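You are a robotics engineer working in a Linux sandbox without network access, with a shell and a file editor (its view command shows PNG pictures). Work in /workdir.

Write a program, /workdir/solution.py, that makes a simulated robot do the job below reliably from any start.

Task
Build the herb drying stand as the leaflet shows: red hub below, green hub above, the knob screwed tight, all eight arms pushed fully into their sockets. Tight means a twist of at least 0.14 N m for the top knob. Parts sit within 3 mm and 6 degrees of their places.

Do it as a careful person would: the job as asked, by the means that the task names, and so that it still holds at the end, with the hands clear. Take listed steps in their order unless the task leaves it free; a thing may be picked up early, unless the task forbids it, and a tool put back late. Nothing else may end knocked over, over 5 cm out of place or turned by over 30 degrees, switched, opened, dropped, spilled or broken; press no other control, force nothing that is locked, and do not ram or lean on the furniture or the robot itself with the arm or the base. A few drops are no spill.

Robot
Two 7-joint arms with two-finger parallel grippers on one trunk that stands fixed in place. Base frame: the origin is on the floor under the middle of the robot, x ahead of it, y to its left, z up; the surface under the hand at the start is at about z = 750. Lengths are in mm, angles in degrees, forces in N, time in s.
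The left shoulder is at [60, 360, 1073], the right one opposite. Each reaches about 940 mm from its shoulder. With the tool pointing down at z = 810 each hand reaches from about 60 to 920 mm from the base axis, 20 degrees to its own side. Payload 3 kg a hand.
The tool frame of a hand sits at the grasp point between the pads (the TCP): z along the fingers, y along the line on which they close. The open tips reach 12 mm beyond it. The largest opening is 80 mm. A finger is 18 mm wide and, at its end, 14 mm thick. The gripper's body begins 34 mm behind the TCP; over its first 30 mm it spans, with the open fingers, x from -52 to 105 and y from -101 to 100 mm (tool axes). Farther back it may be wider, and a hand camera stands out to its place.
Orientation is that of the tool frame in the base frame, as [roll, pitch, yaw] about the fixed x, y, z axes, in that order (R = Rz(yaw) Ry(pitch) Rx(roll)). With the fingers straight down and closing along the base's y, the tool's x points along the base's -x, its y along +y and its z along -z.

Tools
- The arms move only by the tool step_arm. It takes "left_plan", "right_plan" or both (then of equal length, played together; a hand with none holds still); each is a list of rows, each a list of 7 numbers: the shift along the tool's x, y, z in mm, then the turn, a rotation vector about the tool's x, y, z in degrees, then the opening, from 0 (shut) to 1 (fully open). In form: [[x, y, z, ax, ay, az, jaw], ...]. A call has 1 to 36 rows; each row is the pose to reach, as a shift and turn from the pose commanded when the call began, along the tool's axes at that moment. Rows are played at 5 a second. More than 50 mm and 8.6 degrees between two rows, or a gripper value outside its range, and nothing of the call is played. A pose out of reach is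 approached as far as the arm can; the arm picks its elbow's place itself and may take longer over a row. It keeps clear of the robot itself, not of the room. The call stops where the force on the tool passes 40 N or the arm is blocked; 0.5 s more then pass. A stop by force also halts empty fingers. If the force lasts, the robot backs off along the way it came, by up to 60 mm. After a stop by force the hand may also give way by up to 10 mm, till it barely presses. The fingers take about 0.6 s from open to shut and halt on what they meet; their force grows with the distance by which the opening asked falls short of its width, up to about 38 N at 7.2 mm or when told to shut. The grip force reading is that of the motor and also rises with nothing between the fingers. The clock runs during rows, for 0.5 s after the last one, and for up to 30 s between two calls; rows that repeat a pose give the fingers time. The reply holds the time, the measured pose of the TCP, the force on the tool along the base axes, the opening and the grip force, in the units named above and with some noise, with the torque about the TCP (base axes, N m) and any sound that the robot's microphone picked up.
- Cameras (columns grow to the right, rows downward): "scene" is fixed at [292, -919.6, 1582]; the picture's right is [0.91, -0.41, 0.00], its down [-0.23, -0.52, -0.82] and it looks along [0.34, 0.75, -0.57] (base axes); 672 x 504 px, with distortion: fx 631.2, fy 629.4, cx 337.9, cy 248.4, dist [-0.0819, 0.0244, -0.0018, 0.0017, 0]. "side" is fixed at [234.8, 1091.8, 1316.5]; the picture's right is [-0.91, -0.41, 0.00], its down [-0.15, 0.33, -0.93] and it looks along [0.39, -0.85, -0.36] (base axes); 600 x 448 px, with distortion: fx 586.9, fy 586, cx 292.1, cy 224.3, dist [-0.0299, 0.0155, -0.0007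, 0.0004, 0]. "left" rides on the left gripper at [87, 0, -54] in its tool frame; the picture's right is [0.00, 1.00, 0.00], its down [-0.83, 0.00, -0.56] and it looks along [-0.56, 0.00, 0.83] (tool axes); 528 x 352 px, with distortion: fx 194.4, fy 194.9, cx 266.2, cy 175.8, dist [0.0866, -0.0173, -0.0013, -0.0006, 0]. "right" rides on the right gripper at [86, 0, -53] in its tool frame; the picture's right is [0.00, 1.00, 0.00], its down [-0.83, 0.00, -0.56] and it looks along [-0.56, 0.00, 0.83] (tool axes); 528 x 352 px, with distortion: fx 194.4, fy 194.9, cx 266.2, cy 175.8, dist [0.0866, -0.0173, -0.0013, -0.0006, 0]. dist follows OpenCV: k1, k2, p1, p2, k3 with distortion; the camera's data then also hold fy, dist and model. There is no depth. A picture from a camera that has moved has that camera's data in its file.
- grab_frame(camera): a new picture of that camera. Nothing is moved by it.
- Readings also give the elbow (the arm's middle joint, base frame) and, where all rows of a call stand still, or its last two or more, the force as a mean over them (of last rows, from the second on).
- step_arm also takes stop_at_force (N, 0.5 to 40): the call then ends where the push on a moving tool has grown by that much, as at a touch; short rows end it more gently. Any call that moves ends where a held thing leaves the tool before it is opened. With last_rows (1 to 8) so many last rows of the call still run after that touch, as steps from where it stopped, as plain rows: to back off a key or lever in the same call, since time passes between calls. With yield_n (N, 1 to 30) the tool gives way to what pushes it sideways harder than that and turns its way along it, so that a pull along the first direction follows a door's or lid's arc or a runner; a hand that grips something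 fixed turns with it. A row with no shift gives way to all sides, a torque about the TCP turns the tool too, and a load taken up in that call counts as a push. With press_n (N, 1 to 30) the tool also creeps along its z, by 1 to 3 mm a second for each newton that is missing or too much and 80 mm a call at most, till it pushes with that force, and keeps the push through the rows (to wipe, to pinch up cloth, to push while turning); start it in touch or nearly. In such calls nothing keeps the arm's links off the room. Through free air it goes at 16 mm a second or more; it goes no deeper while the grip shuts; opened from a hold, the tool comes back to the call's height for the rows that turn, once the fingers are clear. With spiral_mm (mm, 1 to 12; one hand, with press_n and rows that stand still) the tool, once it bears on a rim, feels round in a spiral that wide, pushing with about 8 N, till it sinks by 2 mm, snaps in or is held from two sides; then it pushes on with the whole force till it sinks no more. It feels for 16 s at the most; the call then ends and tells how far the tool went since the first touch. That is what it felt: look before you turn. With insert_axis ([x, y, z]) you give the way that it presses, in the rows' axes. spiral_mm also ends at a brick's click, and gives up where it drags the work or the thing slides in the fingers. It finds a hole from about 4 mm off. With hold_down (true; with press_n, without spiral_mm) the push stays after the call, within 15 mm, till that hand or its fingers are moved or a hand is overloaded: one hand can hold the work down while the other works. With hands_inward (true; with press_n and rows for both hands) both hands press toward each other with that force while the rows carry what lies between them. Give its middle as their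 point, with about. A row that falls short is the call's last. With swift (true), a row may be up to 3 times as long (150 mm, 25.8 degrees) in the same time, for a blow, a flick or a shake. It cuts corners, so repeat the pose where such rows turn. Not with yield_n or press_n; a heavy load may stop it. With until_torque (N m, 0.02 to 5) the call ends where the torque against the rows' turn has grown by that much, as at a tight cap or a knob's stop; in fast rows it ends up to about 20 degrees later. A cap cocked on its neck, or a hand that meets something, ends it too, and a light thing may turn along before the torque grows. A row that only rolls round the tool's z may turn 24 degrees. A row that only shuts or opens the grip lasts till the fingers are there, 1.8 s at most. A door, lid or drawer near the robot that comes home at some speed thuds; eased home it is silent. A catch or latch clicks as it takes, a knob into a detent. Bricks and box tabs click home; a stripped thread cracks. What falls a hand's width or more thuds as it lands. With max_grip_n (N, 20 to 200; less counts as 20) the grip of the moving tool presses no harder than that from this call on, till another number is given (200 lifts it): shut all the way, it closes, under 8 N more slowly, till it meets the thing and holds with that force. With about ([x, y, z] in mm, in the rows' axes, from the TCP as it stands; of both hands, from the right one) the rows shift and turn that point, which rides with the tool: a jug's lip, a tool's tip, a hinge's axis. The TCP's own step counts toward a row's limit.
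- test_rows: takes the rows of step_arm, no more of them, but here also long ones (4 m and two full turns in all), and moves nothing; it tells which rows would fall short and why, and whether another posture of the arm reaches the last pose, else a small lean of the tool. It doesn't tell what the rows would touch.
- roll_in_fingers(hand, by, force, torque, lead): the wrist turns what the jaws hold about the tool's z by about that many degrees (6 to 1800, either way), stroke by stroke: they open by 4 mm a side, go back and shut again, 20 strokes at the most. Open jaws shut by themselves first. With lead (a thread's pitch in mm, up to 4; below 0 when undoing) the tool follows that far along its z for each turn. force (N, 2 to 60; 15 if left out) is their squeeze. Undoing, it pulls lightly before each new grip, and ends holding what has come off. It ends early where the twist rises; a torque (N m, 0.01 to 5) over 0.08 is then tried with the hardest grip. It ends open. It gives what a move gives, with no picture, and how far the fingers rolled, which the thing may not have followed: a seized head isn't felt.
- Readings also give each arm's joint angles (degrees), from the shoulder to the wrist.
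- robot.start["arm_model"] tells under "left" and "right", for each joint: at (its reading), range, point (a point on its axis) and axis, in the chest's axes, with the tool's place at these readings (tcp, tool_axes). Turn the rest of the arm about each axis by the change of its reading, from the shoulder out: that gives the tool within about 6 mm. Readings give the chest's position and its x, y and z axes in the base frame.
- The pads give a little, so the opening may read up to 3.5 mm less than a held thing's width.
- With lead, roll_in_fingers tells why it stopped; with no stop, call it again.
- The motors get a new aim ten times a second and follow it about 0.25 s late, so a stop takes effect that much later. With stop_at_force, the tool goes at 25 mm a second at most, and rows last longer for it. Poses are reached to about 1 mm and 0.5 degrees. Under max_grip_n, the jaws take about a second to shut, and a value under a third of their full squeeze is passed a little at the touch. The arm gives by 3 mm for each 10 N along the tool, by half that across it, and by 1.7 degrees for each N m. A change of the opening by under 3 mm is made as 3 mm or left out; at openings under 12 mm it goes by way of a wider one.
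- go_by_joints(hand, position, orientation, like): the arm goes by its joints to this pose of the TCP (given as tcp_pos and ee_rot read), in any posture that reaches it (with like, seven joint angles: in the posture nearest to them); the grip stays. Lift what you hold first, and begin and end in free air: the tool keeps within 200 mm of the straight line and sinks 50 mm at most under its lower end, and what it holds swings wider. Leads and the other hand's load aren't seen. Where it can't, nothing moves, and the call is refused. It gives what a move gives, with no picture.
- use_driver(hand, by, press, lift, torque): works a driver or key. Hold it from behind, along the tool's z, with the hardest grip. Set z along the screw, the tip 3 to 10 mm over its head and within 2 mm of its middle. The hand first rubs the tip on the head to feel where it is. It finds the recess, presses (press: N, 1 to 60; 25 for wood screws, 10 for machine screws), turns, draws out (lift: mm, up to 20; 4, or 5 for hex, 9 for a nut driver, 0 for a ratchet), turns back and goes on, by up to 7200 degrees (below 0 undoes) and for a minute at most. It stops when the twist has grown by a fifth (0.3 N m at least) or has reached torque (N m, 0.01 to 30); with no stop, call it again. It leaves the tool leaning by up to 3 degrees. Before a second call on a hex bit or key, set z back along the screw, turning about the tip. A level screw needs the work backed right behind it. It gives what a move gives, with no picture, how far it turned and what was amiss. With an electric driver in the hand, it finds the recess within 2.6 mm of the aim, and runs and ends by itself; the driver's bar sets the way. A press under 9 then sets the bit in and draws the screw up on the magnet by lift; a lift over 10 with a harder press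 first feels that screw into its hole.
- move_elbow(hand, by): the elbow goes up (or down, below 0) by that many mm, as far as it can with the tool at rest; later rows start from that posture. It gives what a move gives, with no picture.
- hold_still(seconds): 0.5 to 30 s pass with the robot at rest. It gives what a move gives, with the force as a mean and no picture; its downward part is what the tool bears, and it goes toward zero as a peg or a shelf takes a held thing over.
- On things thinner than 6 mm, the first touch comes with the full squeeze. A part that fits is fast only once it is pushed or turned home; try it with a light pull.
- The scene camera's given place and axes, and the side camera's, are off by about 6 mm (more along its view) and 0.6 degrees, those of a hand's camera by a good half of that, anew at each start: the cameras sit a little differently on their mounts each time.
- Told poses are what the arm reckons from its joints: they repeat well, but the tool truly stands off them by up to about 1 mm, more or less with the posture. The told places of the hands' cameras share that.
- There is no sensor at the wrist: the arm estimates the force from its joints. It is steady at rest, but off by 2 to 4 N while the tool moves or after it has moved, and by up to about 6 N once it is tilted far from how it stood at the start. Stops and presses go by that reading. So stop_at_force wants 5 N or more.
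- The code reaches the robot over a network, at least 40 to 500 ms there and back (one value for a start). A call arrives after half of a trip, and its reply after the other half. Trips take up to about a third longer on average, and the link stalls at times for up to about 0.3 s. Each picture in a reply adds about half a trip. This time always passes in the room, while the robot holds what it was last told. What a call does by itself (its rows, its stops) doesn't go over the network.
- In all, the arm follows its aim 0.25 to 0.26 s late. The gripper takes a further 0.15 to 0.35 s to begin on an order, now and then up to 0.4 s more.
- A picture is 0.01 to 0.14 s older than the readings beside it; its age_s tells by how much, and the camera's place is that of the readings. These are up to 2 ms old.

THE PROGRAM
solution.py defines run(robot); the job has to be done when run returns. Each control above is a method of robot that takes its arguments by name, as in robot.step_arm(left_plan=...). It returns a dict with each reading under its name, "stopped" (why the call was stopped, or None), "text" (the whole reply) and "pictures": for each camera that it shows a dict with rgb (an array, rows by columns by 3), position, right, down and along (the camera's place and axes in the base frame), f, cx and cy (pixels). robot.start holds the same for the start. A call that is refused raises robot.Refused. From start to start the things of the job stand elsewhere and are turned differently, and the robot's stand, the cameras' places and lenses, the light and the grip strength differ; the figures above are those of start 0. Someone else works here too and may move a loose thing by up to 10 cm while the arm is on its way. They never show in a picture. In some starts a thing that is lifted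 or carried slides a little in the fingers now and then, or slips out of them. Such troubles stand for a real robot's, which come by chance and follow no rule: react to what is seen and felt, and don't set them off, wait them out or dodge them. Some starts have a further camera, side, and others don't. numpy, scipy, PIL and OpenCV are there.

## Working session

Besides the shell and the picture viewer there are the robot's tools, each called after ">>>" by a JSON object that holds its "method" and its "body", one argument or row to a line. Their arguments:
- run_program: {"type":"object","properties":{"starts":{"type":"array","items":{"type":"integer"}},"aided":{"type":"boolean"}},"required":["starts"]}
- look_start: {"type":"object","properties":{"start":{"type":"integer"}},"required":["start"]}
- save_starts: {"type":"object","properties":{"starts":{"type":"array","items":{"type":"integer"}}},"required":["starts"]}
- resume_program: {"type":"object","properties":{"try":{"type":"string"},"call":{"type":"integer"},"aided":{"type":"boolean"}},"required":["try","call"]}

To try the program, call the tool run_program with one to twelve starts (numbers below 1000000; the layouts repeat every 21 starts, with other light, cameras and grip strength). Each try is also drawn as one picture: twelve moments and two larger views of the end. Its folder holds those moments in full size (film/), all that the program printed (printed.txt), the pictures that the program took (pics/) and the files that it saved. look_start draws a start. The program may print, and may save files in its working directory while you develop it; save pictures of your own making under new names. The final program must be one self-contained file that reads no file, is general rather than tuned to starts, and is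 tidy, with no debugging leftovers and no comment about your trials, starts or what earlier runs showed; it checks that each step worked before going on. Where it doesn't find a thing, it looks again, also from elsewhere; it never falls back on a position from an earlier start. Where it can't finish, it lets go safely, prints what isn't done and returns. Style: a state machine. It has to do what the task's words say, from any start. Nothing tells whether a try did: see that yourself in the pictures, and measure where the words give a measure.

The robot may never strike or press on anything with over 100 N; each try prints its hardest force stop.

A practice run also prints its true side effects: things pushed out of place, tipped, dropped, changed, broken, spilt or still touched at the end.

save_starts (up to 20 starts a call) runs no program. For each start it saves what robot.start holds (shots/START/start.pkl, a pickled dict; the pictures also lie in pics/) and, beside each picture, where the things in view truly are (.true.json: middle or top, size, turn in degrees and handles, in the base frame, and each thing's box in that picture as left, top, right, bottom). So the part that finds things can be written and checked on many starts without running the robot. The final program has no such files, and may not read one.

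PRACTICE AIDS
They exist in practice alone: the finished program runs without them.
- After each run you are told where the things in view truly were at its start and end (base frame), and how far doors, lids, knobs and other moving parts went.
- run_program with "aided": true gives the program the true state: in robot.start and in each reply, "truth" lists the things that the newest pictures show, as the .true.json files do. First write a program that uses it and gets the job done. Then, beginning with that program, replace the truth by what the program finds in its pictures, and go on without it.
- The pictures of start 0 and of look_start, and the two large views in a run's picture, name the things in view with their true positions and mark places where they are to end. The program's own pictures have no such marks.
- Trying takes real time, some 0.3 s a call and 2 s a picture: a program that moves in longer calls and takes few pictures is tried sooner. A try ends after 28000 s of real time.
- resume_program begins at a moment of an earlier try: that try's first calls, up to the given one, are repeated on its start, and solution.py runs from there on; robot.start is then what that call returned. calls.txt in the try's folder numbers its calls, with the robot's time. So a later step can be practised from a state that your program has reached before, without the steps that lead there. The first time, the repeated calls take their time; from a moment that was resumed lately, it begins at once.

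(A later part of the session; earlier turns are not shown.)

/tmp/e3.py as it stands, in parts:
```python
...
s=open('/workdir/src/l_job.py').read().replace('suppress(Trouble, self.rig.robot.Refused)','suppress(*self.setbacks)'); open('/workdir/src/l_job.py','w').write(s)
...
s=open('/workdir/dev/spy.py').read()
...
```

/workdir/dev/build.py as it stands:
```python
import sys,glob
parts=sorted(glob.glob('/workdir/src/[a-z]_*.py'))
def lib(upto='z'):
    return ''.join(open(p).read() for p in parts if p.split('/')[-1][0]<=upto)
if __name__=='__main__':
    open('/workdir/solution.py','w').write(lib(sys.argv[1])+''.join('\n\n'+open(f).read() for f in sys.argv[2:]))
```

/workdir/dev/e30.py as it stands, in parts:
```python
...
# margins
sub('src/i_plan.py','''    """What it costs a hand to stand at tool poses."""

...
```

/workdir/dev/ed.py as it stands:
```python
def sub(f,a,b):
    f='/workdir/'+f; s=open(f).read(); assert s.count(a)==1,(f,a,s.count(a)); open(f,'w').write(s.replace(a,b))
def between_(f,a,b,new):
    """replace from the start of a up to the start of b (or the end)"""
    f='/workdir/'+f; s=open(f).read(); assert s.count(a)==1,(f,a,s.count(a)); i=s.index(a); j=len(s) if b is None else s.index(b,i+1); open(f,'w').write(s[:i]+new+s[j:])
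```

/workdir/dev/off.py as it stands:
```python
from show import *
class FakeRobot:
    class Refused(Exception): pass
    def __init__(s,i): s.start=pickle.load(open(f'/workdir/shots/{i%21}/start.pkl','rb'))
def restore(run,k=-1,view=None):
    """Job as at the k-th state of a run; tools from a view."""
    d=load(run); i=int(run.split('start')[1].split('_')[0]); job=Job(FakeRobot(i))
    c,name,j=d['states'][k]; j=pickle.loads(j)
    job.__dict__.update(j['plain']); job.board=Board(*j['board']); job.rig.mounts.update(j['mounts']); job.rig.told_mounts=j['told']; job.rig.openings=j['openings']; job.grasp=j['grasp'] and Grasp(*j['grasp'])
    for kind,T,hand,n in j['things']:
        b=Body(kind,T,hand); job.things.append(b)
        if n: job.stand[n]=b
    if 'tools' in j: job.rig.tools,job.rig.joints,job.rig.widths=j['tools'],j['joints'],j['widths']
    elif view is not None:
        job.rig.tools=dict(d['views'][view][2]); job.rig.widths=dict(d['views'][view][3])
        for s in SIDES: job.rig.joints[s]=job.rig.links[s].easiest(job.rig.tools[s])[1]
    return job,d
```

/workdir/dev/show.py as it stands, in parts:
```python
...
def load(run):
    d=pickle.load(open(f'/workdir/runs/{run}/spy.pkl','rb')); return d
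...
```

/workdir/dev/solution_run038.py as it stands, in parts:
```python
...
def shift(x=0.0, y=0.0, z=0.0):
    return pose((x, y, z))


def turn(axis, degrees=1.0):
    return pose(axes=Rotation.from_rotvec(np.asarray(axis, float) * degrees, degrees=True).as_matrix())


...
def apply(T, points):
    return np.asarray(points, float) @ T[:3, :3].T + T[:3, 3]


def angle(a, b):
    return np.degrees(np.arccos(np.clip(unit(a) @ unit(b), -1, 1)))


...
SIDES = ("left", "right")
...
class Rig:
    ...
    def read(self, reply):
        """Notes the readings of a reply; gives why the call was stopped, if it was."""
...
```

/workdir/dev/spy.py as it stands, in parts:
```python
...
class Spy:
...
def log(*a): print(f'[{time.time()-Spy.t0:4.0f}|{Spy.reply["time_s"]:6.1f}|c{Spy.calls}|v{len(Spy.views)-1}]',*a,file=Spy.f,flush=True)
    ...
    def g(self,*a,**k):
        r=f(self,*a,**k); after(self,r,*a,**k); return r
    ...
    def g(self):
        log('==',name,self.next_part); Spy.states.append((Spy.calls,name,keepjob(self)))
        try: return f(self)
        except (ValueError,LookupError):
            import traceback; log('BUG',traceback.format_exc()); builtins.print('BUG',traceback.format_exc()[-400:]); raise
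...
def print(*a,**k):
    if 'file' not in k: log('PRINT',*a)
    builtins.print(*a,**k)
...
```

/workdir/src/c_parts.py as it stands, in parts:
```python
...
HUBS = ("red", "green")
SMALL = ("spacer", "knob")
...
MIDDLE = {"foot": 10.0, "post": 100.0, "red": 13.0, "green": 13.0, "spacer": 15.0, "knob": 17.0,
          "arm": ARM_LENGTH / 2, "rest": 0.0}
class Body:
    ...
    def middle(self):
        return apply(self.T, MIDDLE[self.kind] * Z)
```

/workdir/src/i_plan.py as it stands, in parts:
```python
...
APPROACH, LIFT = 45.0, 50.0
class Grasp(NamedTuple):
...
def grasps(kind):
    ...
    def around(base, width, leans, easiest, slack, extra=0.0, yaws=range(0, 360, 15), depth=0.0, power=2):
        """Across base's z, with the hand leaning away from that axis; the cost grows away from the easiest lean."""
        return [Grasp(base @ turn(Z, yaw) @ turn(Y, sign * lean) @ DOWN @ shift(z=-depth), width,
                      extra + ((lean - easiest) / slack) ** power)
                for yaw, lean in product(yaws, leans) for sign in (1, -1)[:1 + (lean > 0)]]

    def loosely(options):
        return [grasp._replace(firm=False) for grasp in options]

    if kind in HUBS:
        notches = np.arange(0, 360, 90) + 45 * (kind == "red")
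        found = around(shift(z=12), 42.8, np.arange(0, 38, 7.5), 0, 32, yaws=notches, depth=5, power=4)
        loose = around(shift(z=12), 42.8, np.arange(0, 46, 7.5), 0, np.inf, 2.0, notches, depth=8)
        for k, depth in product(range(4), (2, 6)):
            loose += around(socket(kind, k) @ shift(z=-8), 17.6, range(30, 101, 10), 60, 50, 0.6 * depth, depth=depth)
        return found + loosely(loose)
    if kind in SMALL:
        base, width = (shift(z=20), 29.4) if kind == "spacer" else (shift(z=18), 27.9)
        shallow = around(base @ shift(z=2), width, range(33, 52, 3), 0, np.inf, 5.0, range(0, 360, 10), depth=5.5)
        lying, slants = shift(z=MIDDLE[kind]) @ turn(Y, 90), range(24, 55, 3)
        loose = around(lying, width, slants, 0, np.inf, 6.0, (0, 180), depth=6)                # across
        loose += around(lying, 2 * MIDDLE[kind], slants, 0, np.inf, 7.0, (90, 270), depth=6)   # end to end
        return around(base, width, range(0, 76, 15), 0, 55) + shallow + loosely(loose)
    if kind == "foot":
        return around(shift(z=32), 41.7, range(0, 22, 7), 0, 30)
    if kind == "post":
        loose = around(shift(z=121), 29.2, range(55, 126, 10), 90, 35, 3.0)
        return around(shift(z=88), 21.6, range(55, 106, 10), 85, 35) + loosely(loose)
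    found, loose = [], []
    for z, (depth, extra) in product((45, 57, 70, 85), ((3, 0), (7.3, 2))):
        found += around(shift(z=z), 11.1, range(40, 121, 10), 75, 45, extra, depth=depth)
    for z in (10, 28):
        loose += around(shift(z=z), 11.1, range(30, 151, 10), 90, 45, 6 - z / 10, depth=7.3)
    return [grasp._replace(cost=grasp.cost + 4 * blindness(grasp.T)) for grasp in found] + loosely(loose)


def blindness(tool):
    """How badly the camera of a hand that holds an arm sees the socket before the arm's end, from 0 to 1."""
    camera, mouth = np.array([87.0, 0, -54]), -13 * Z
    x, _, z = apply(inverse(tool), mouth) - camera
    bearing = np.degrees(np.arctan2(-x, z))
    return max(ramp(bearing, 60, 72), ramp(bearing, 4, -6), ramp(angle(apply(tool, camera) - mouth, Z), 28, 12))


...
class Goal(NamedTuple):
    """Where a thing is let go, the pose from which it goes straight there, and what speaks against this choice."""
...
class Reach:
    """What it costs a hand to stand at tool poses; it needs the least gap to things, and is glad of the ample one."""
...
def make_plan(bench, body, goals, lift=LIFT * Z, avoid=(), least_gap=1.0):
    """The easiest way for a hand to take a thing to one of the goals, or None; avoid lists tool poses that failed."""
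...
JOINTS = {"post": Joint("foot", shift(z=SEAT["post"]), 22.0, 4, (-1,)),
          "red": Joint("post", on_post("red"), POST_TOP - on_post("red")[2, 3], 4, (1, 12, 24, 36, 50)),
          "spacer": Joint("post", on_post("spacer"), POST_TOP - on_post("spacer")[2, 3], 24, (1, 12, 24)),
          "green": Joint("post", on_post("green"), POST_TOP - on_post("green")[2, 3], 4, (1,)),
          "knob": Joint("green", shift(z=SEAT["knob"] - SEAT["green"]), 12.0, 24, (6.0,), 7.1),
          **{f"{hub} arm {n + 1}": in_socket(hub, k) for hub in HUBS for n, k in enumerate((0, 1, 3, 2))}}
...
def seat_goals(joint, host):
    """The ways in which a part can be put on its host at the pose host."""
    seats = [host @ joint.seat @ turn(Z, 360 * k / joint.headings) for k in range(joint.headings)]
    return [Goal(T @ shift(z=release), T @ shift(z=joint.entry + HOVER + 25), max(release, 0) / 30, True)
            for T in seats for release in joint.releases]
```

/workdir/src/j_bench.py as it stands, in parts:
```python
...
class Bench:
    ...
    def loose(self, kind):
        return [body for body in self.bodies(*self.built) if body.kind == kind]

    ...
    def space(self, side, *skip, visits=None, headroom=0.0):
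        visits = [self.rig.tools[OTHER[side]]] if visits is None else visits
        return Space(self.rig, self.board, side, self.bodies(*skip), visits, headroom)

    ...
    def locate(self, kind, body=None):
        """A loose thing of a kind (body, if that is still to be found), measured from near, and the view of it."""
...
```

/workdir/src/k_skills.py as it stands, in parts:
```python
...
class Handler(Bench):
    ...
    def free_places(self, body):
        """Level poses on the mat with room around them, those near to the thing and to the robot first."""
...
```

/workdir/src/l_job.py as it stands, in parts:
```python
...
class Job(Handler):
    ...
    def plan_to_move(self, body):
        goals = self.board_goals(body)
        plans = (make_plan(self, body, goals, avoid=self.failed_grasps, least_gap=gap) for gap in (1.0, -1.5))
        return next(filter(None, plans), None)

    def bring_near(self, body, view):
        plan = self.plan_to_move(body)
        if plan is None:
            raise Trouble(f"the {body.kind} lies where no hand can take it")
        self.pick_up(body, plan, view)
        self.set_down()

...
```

```bash
cd /workdir/dev; cat > t48.py <<'EOF'
from off import *
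import time
g0=grasps
def cam(g): 
    c=apply(g.T,np.array([87.0,0,-54])); return angle(c+13*Z,Z)
for run in sys.argv[1:]:
    d=load(run); ks=[i for i,s in enumerate(d['states']) if s[1]=='fetch']
    for k in ks:
        job,_=restore(run,k)
        if job.next_part=='spacer': break
    b=job.loose('spacer')[0]; J=JOINTS['spacer']; goals=seat_goals(J,job.stand['post'].T); out=[]
    for w in (0,2,4):
        grasps=lambda kind:[g._replace(cost=g.cost+w*blindness(g.T)) for g in g0(kind)]
        p=make_plan(job,b,goals)
        out.append(p and f'{p.side} c{p.cost:.1f} lean{angle(-p.grasp.T[:3,2],Z):.0f} cam{cam(p.grasp):.0f} bl{blindness(p.grasp.T):.1f} gc{p.goal.cost:.1f}')
    print(run,b.middle.round(),out,flush=True)
EOF
(OMP_NUM_THREADS=1 timeout 550 python3 t48.py 042_start403 041_start435 041_start402 041_start404 042_start401 040_start330 040_start331 > /tmp/o1 2>&1 &  OMP_NUM_THREADS=1 timeout 550 python3 t48.py 041_start427 041_start424 041_start428 041_start439 040_start317 037_start222 037_start221 > /tmp/o2 2>&1; wait); cat /tmp/o1 /tmp/o2
```

```text
042_start403 [610.  -4. 774.] ['right c1.9 lean45 cam10 bl1.0 gc0.8', 'right c1.9 lean45 cam10 bl1.0 gc0.8', 'right c1.9 lean45 cam10 bl1.0 gc0.8']
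041_start435 [ 646. -137.  774.] ['right c1.8 lean45 cam10 bl1.0 gc0.8', 'right c1.8 lean45 cam10 bl1.0 gc0.8', 'right c1.8 lean45 cam10 bl1.0 gc0.8']
041_start402 [610. -74. 774.] ['right c1.9 lean45 cam10 bl1.0 gc0.8', 'right c1.9 lean45 cam10 bl1.0 gc0.8', 'right c1.9 lean45 cam10 bl1.0 gc0.8']
041_start404 [ 615. -152.  774.] ['right c1.8 lean45 cam10 bl1.0 gc0.8', 'right c1.8 lean45 cam10 bl1.0 gc0.8', 'right c1.8 lean45 cam10 bl1.0 gc0.8']
042_start401 [624.   5. 775.] ['left c1.8 lean45 cam10 bl1.0 gc0.8', 'left c1.8 lean45 cam10 bl1.0 gc0.8', 'left c1.8 lean45 cam10 bl1.0 gc0.8']
040_start330 [ 647. -136.  774.] ['right c1.8 lean45 cam10 bl1.0 gc0.8', 'right c1.8 lean45 cam10 bl1.0 gc0.8', 'right c1.8 lean45 cam10 bl1.0 gc0.8']
040_start331 [626. -41. 774.] ['right c1.9 lean45 cam10 bl1.0 gc0.8', 'right c1.9 lean45 cam10 bl1.0 gc0.8', 'right c1.9 lean45 cam10 bl1.0 gc0.8']
041_start427 [638.  70. 774.] ['right c1.9 lean30 cam21 bl0.4 gc0.8', 'right c1.9 lean30 cam21 bl0.4 gc0.8', 'right c1.9 lean30 cam21 bl0.4 gc0.8']
041_start424 [609.  -2. 774.] ['left c1.9 lean30 cam21 bl0.4 gc0.8', 'left c1.9 lean30 cam21 bl0.4 gc0.8', 'left c1.9 lean30 cam21 bl0.4 gc0.8']
041_start428 [629.  47. 774.] ['left c1.9 lean45 cam10 bl1.0 gc0.8', 'left c1.9 lean45 cam10 bl1.0 gc0.8', 'left c1.9 lean45 cam10 bl1.0 gc0.8']
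041_start439 [614.  55. 774.] ['left c1.9 lean30 cam70 bl0.0 gc0.8', 'left c1.9 lean30 cam70 bl0.0 gc0.8', 'left c1.9 lean30 cam70 bl0.0 gc0.8']
040_start317 [623.   5. 774.] ['left c1.8 lean45 cam10 bl1.0 gc0.8', 'left c1.8 lean45 cam10 bl1.0 gc0.8', 'left c1.8 lean45 cam10 bl1.0 gc0.8']
037_start222 [616. -48. 774.] ['right c1.9 lean45 cam10 bl1.0 gc0.8', 'right c1.9 lean45 cam10 bl1.0 gc0.8', 'right c1.9 lean45 cam10 bl1.0 gc0.8']
037_start221 [ 618. -141.  774.] ['right c1.8 lean45 cam10 bl1.0 gc0.8', 'right c1.8 lean45 cam10 bl1.0 gc0.8', 'right c1.8 lean45 cam10 bl1.0 gc0.8']
```

```bash
cd /workdir/dev; sed -i 's/^        grasps=lambda/        sys.modules["show"].grasps=lambda/' t48.py
(OMP_NUM_THREADS=1 timeout 550 python3 t48.py 042_start403 041_start435 041_start402 041_start404 042_start401 040_start330 040_start331 > /tmp/o1 2>&1 &  OMP_NUM_THREADS=1 timeout 550 python3 t48.py 041_start427 041_start424 041_start428 041_start439 040_start317 037_start222 037_start221 > /tmp/o2 2>&1; wait); cat /tmp/o1 /tmp/o2
```

```text
042_start403 [610.  -4. 774.] ['right c1.9 lean45 cam10 bl1.0 gc0.8', 'left c2.0 lean30 cam70 bl0.0 gc0.8', 'left c2.0 lean30 cam70 bl0.0 gc0.8']
041_start435 [ 646. -137.  774.] ['right c1.8 lean45 cam10 bl1.0 gc0.8', 'left c1.9 lean30 cam70 bl0.0 gc0.8', 'left c1.9 lean30 cam70 bl0.0 gc0.8']
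041_start402 [610. -74. 774.] ['right c1.9 lean45 cam10 bl1.0 gc0.8', 'left c2.0 lean30 cam70 bl0.0 gc0.8', 'left c2.0 lean30 cam70 bl0.0 gc0.8']
041_start404 [ 615. -152.  774.] ['right c1.8 lean45 cam10 bl1.0 gc0.8', 'left c2.1 lean30 cam70 bl0.0 gc0.8', 'left c2.1 lean30 cam70 bl0.0 gc0.8']
042_start401 [624.   5. 775.] ['left c1.8 lean45 cam10 bl1.0 gc0.8', 'left c1.9 lean30 cam70 bl0.0 gc0.8', 'left c1.9 lean30 cam70 bl0.0 gc0.8']
040_start330 [ 647. -136.  774.] ['right c1.8 lean45 cam10 bl1.0 gc0.8', 'left c2.0 lean30 cam70 bl0.0 gc0.8', 'left c2.0 lean30 cam70 bl0.0 gc0.8']
040_start331 [626. -41. 774.] ['right c1.9 lean45 cam10 bl1.0 gc0.8', 'left c1.9 lean30 cam70 bl0.0 gc0.8', 'left c1.9 lean30 cam70 bl0.0 gc0.8']
041_start427 [638.  70. 774.] ['right c1.9 lean30 cam21 bl0.4 gc0.8', 'right c1.9 lean30 cam70 bl0.0 gc0.8', 'right c1.9 lean30 cam70 bl0.0 gc0.8']
041_start424 [609.  -2. 774.] ['left c1.9 lean30 cam21 bl0.4 gc0.8', 'left c2.0 lean30 cam70 bl0.0 gc0.8', 'left c2.0 lean30 cam70 bl0.0 gc0.8']
041_start428 [629.  47. 774.] ['left c1.9 lean45 cam10 bl1.0 gc0.8', 'left c2.0 lean30 cam70 bl0.0 gc0.8', 'left c2.0 lean30 cam70 bl0.0 gc0.8']
041_start439 [614.  55. 774.] ['left c1.9 lean30 cam70 bl0.0 gc0.8', 'left c1.9 lean30 cam70 bl0.0 gc0.8', 'left c1.9 lean30 cam70 bl0.0 gc0.8']
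040_start317 [623.   5. 774.] ['left c1.8 lean45 cam10 bl1.0 gc0.8', 'left c1.9 lean30 cam70 bl0.0 gc0.8', 'left c1.9 lean30 cam70 bl0.0 gc0.8']
037_start222 [616. -48. 774.] ['right c1.9 lean45 cam10 bl1.0 gc0.8', 'left c1.9 lean30 cam70 bl0.0 gc0.8', 'left c1.9 lean30 cam70 bl0.0 gc0.8']
037_start221 [ 618. -141.  774.] ['right c1.8 lean45 cam10 bl1.0 gc0.8', 'left c2.1 lean30 cam70 bl0.0 gc0.8', 'left c2.1 lean30 cam70 bl0.0 gc0.8']
```

```bash
cd /workdir; cat > /tmp/e.py <<'EOF'
import sys; sys.path.insert(0,'/workdir/dev')
from ed import *
sub('src/i_plan.py','''    if kind in HUBS:
        notches''','''    def by_sight(options, weight):
        return [grasp._replace(cost=grasp.cost + weight * blindness(grasp.T)) for grasp in options]

    if kind in HUBS:
        notches''')
sub('src/i_plan.py','''        return around(base, width, range(0, 76, 15), 0, 55) + shallow + loosely(loose)
''','''        found = by_sight(around(base, width, range(0, 76, 15), 0, 55), 2 if kind == "spacer" else 0)
        return found + shallow + loosely(loose)
''')
sub('src/i_plan.py','''    return [grasp._replace(cost=grasp.cost + 4 * blindness(grasp.T)) for grasp in found] + loosely(loose)
''','''    return by_sight(found, 4) + loosely(loose)
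''')
sub('src/i_plan.py','''How badly the camera of a hand that holds an arm sees the socket before the arm's end, from 0 to 1.''','''How badly the camera of a hand that holds a part sees the joint before the part's end, from 0 to 1.''')
EOF
python3 /tmp/e.py; sed -n 18,68p src/i_plan.py
cat > dev/tests2.py <<'EOF'
STOP_TROUBLES=8; STOP_TIME=1500
MODES={400:0,401:1,402:0,403:1}
_run=run
def run(robot):
    mode=None
    for n,m in MODES.items():
        s=pickle.load(open(f'/workdir/shots/{n}/start.pkl','rb'))
        if all(np.abs(np.subtract(s[k],robot.start[k])).max()<0.6 for k in ('left_tcp_pos','right_tcp_pos')) and np.abs(np.subtract(s['pictures']['scene']['position'],robot.start['pictures']['scene']['position'])).max()<0.2: mode=m
    builtins.print('mode',mode); done=set()
    fe=Job.fetch
    def fetch(self):
        n=self.next_part
        if n in done or n not in SMALL or mode is None: return fe(self)
        done.add(n)
        def goals(body):
            Ts=[pl@turn(Z,yaw)@shift(z=h)@turn(Y,-72)@shift(z=-MIDDLE[n]) for pl in self.free_places(body)[:4] for yaw in range(0,360,30) for h in (22,28)]
            return [Goal(T,shift(z=LIFT)@T,T[2,3]/20-38) for T in Ts]
        self.board_goals=goals
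        try: self.bring_near(*self.locate(n))
        finally: del self.board_goals
        log('TEST tipped')
        ends=(n=='knob')==(mode==0); g=grasps
        body,view=self.locate(n)
        globals()['grasps']=lambda k:[x for x in g(k) if not x.firm and (x.width>=30)==ends]
        try: self.bring_near(body,view)
        finally: globals()['grasps']=g
        log('TEST moved loosely',ends)
        return 'choose'
    Job.fetch=fetch
    def halt(self): raise Halt
    if mode is not None: Job.tighten=halt
    _run(robot)
EOF
python3 dev/build.py z dev/spy.py dev/tests2.py; python3 dev/names.py | grep -v "unused local"
cd dev; cat > t49.py <<'EOF'
from off import *
for run in sys.argv[1:]:
  d=load(run)
  for n in SMALL:
    for k in [i for i,s in enumerate(d['states']) if s[1]=='fetch']:
        job,_=restore(run,k)
        if job.next_part==n: break
    body=job.loose(n)[0]
    Ts=[pl@turn(Z,yaw)@shift(z=h)@turn(Y,-72)@shift(z=-MIDDLE[n]) for pl in job.free_places(body)[:4] for yaw in range(0,360,30) for h in (22,28)]
    p=make_plan(job,body,[Goal(T,shift(z=LIFT)@T,T[2,3]/20-38) for T in Ts]); print(run,n,p and (p.side,p.cost,p.goal.cost,angle(-p.grasp.T[:3,2],Z)))
EOF
OMP_NUM_THREADS=1 python3 t49.py 042_start400 042_start403
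```

```text
        return self.width + 18


@lru_cache(maxsize=None)
def grasps(kind):
    """The ways in which a thing can be held."""
    def around(base, width, leans, easiest, slack, extra=0.0, yaws=range(0, 360, 15), depth=0.0, power=2):
        """Across base's z, with the hand leaning away from that axis; the cost grows away from the easiest lean."""
        return [Grasp(base @ turn(Z, yaw) @ turn(Y, sign * lean) @ DOWN @ shift(z=-depth), width,
                      extra + ((lean - easiest) / slack) ** power)
                for yaw, lean in product(yaws, leans) for sign in (1, -1)[:1 + (lean > 0)]]

    def loosely(options):
        return [grasp._replace(firm=False) for grasp in options]

    def by_sight(options, weight):
        return [grasp._replace(cost=grasp.cost + weight * blindness(grasp.T)) for grasp in options]

    if kind in HUBS:
        notches = np.arange(0, 360, 90) + 45 * (kind == "red")
        found = around(shift(z=12), 42.8, np.arange(0, 38, 7.5), 0, 32, yaws=notches, depth=5, power=4)
        loose = around(shift(z=12), 42.8, np.arange(0, 46, 7.5), 0, np.inf, 2.0, notches, depth=8)
        for k, depth in product(range(4), (2, 6)):
            loose += around(socket(kind, k) @ shift(z=-8), 17.6, range(30, 101, 10), 60, 50, 0.6 * depth, depth=depth)
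        return found + loosely(loose)
    if kind in SMALL:
        base, width = (shift(z=20), 29.4) if kind == "spacer" else (shift(z=18), 27.9)
        shallow = around(base @ shift(z=2), width, range(33, 52, 3), 0, np.inf, 5.0, range(0, 360, 10), depth=5.5)
        lying, slants = shift(z=MIDDLE[kind]) @ turn(Y, 90), range(24, 55, 3)
        loose = around(lying, width, slants, 0, np.inf, 6.0, (0, 180), depth=6)                # across
        loose += around(lying, 2 * MIDDLE[kind], slants, 0, np.inf, 7.0, (90, 270), depth=6)   # end to end
        found = by_sight(around(base, width, range(0, 76, 15), 0, 55), 2 if kind == "spacer" else 0)
        return found + shallow + loosely(loose)
    if kind == "foot":
        return around(shift(z=32), 41.7, range(0, 22, 7), 0, 30)
    if kind == "post":
        loose = around(shift(z=121), 29.2, range(55, 126, 10), 90, 35, 3.0)
        return around(shift(z=88), 21.6, range(55, 106, 10), 85, 35) + loosely(loose)
    found, loose = [], []
    for z, (depth, extra) in product((45, 57, 70, 85), ((3, 0), (7.3, 2))):
        found += around(shift(z=z), 11.1, range(40, 121, 10), 75, 45, extra, depth=depth)
    for z in (10, 28):
        loose += around(shift(z=z), 11.1, range(30, 151, 10), 90, 45, 6 - z / 10, depth=7.3)
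    return by_sight(found, 4) + loosely(loose)


def blindness(tool):
    """How badly the camera of a hand that holds a part sees the joint before the part's end, from 0 to 1."""
    camera, mouth = np.array([87.0, 0, -54]), -13 * Z
    x, _, z = apply(inverse(tool), mouth) - camera
    bearing = np.degrees(np.arctan2(-x, z))
unused {'in_socket'}
unknown self attrs {'width', 'THICKNESS'}
unused methods set()
long []
2375 lines
042_start400 spacer None
042_start400 knob None
042_start403 spacer ('left', np.float64(1.9994945963084523), np.float64(0.8182372542187935), np.float64(14.999999999999996))
042_start403 knob None
```

```bash
cd /workdir/dev; sed -i 's/turn(Y,-72)/turn(Y,-tl)/; s/\[:4\] for yaw in range(0,360,30) for h in (22,28)/ for yaw in range(0,360,30) for h in (24,34) for tl in (60,75)/' t49.py tests2.py; OMP_NUM_THREADS=1 timeout 500 python3 t49.py 042_start400 042_start401 & OMP_NUM_THREADS=1 timeout 500 python3 t49.py 042_start402 042_start403; wait
```

```text
042_start400 spacer ('left', np.float64(3.8131844759148343), np.float64(1.2749999999999986), np.float64(0.0))
042_start400 knob None
042_start401 spacer ('right', np.float64(1.8108747816613944), np.float64(0.7749999999999986), np.float64(0.0))
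042_start401 knob None
042_start402 spacer ('right', np.float64(1.329103003433517), np.float64(0.7749999999999986), np.float64(14.999999999999996))
042_start402 knob None
042_start403 spacer ('right', np.float64(1.3312921877358943), np.float64(0.7749999999999986), np.float64(14.999999999999996))
042_start403 knob ('right', np.float64(7.677762804354286), np.float64(1.2250000000000014), np.float64(38.99999999999999))
```

```bash
cd /workdir/dev; cat > t50.py <<'EOF'
from off import *
for run in sys.argv[1:]:
    d=load(run); n='knob'
    for k in [i for i,s in enumerate(d['states']) if s[1]=='fetch']:
        job,_=restore(run,k)
        if job.next_part==n: break
    body=job.loose(n)[0]; print(body.middle,[p[:2,3].round() for p in job.free_places(body)])
    p=job.plan_to_move(body); print(run,n,p and (p.side,p.cost,p.goal.cost,angle(-p.grasp.T[:3,2],Z)))
    for side in SIDES:
        r=Reach(job.space(side,visits=[])); ok=[(round(angle(-g.T[:3,2],Z))) for g in grasps(n) if (body.T@g.T)[2,2]<-.45 and r(body.T@g.T,g.opening)[1] is not None]
        print(side,Counter(ok))
EOF
OMP_NUM_THREADS=1 timeout 500 python3 t50.py 042_start400 042_start401 042_start402
```

```text
[ 826.15 -144.33  775.81] [array([ 636., -145.]), array([636.,  35.]), array([636., -85.]), array([636., -25.]), array([ 696., -165.]), array([ 636., -425.]), array([676.,  75.]), array([ 836., -165.])]
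042_start400 knob ('right', np.float64(0.7945381937987653), 0.3333333333333333, np.float64(14.999999999999996))
left Counter()
right Counter({0: 10, 45: 10, 15: 8, 33: 7, 36: 7, 39: 7, 42: 6, 48: 6, 51: 6, 30: 4})
[679.41 -86.12 775.92] [array([ 634., -130.]), array([633.,  30.]), array([634., -70.]), array([ 675., -170.]), array([673.,  70.]), array([ 637., -430.]), array([ 735., -169.]), array([ 697., -430.])]
042_start401 knob ('right', np.float64(0.5006203711146199), 0.3333333333333333, np.float64(14.999999999999996))
left Counter({45: 16, 39: 12, 42: 12, 48: 11, 51: 11, 33: 9, 36: 9, 15: 5, 30: 3})
right Counter({45: 23, 42: 17, 48: 17, 51: 17, 39: 16, 36: 13, 33: 11, 15: 5, 30: 3})
[ 667.38 -152.07  776.13] [array([ 635., -197.]), array([634., -17.]), array([ 635., -137.]), array([634., -77.]), array([ 695., -217.]), array([ 638., -477.]), array([673.,  23.]), array([ 698., -477.])]
042_start402 knob ('right', np.float64(0.4500428797489311), 0.3333333333333333, np.float64(14.999999999999996))
left Counter({45: 16, 33: 16, 30: 12, 36: 10, 39: 10, 42: 10, 48: 10, 51: 10, 15: 9, 0: 5})
right Counter({45: 28, 33: 23, 48: 18, 51: 18, 36: 17, 39: 17, 42: 17, 30: 16, 15: 15, 0: 5})
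```

```bash
cd /workdir/dev; python3 - <<'EOF'
s=open('tests2.py').read()
s=s.replace('''        n=self.next_part
        if n in done or n not in SMALL or mode is None: return fe(self)
''','''        n=next((k for k in SMALL if k not in done),None)
        if n is None or mode is None: return fe(self)
''')
open('tests2.py','w').write(s)
s=open('t49.py').read().replace("if job.next_part==n: break","break")
open('t49.py','w').write(s)
EOF
OMP_NUM_THREADS=1 timeout 500 python3 t49.py 042_start400 042_start401 & OMP_NUM_THREADS=1 timeout 500 python3 t49.py 042_start402 042_start403; wait; cd ..; python3 dev/build.py z dev/spy.py dev/tests2.py
```

```text
042_start402 spacer ('right', np.float64(1.3169877630588793), np.float64(0.7749999999999986), np.float64(14.999999999999996))
042_start402 knob ('right', np.float64(1.3047937822986282), np.float64(0.7250000000000014), np.float64(14.999999999999996))
042_start403 spacer ('right', np.float64(1.332258131678722), np.float64(0.7749999999999986), np.float64(14.999999999999996))
042_start403 knob ('right', np.float64(1.263733541119478), np.float64(0.7250000000000014), np.float64(14.999999999999996))
042_start400 spacer ('right', np.float64(1.634292080998944), np.float64(0.7749999999999986), np.float64(14.999999999999996))
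042_start400 knob ('right', np.float64(4.696255737409162), np.float64(1.2250000000000014), np.float64(0.0))
042_start401 spacer ('right', np.float64(1.3381016169821087), np.float64(0.7749999999999986), np.float64(14.999999999999996))
042_start401 knob ('right', np.float64(1.7350654380131485), np.float64(0.7250000000000014), np.float64(14.999999999999996))
```

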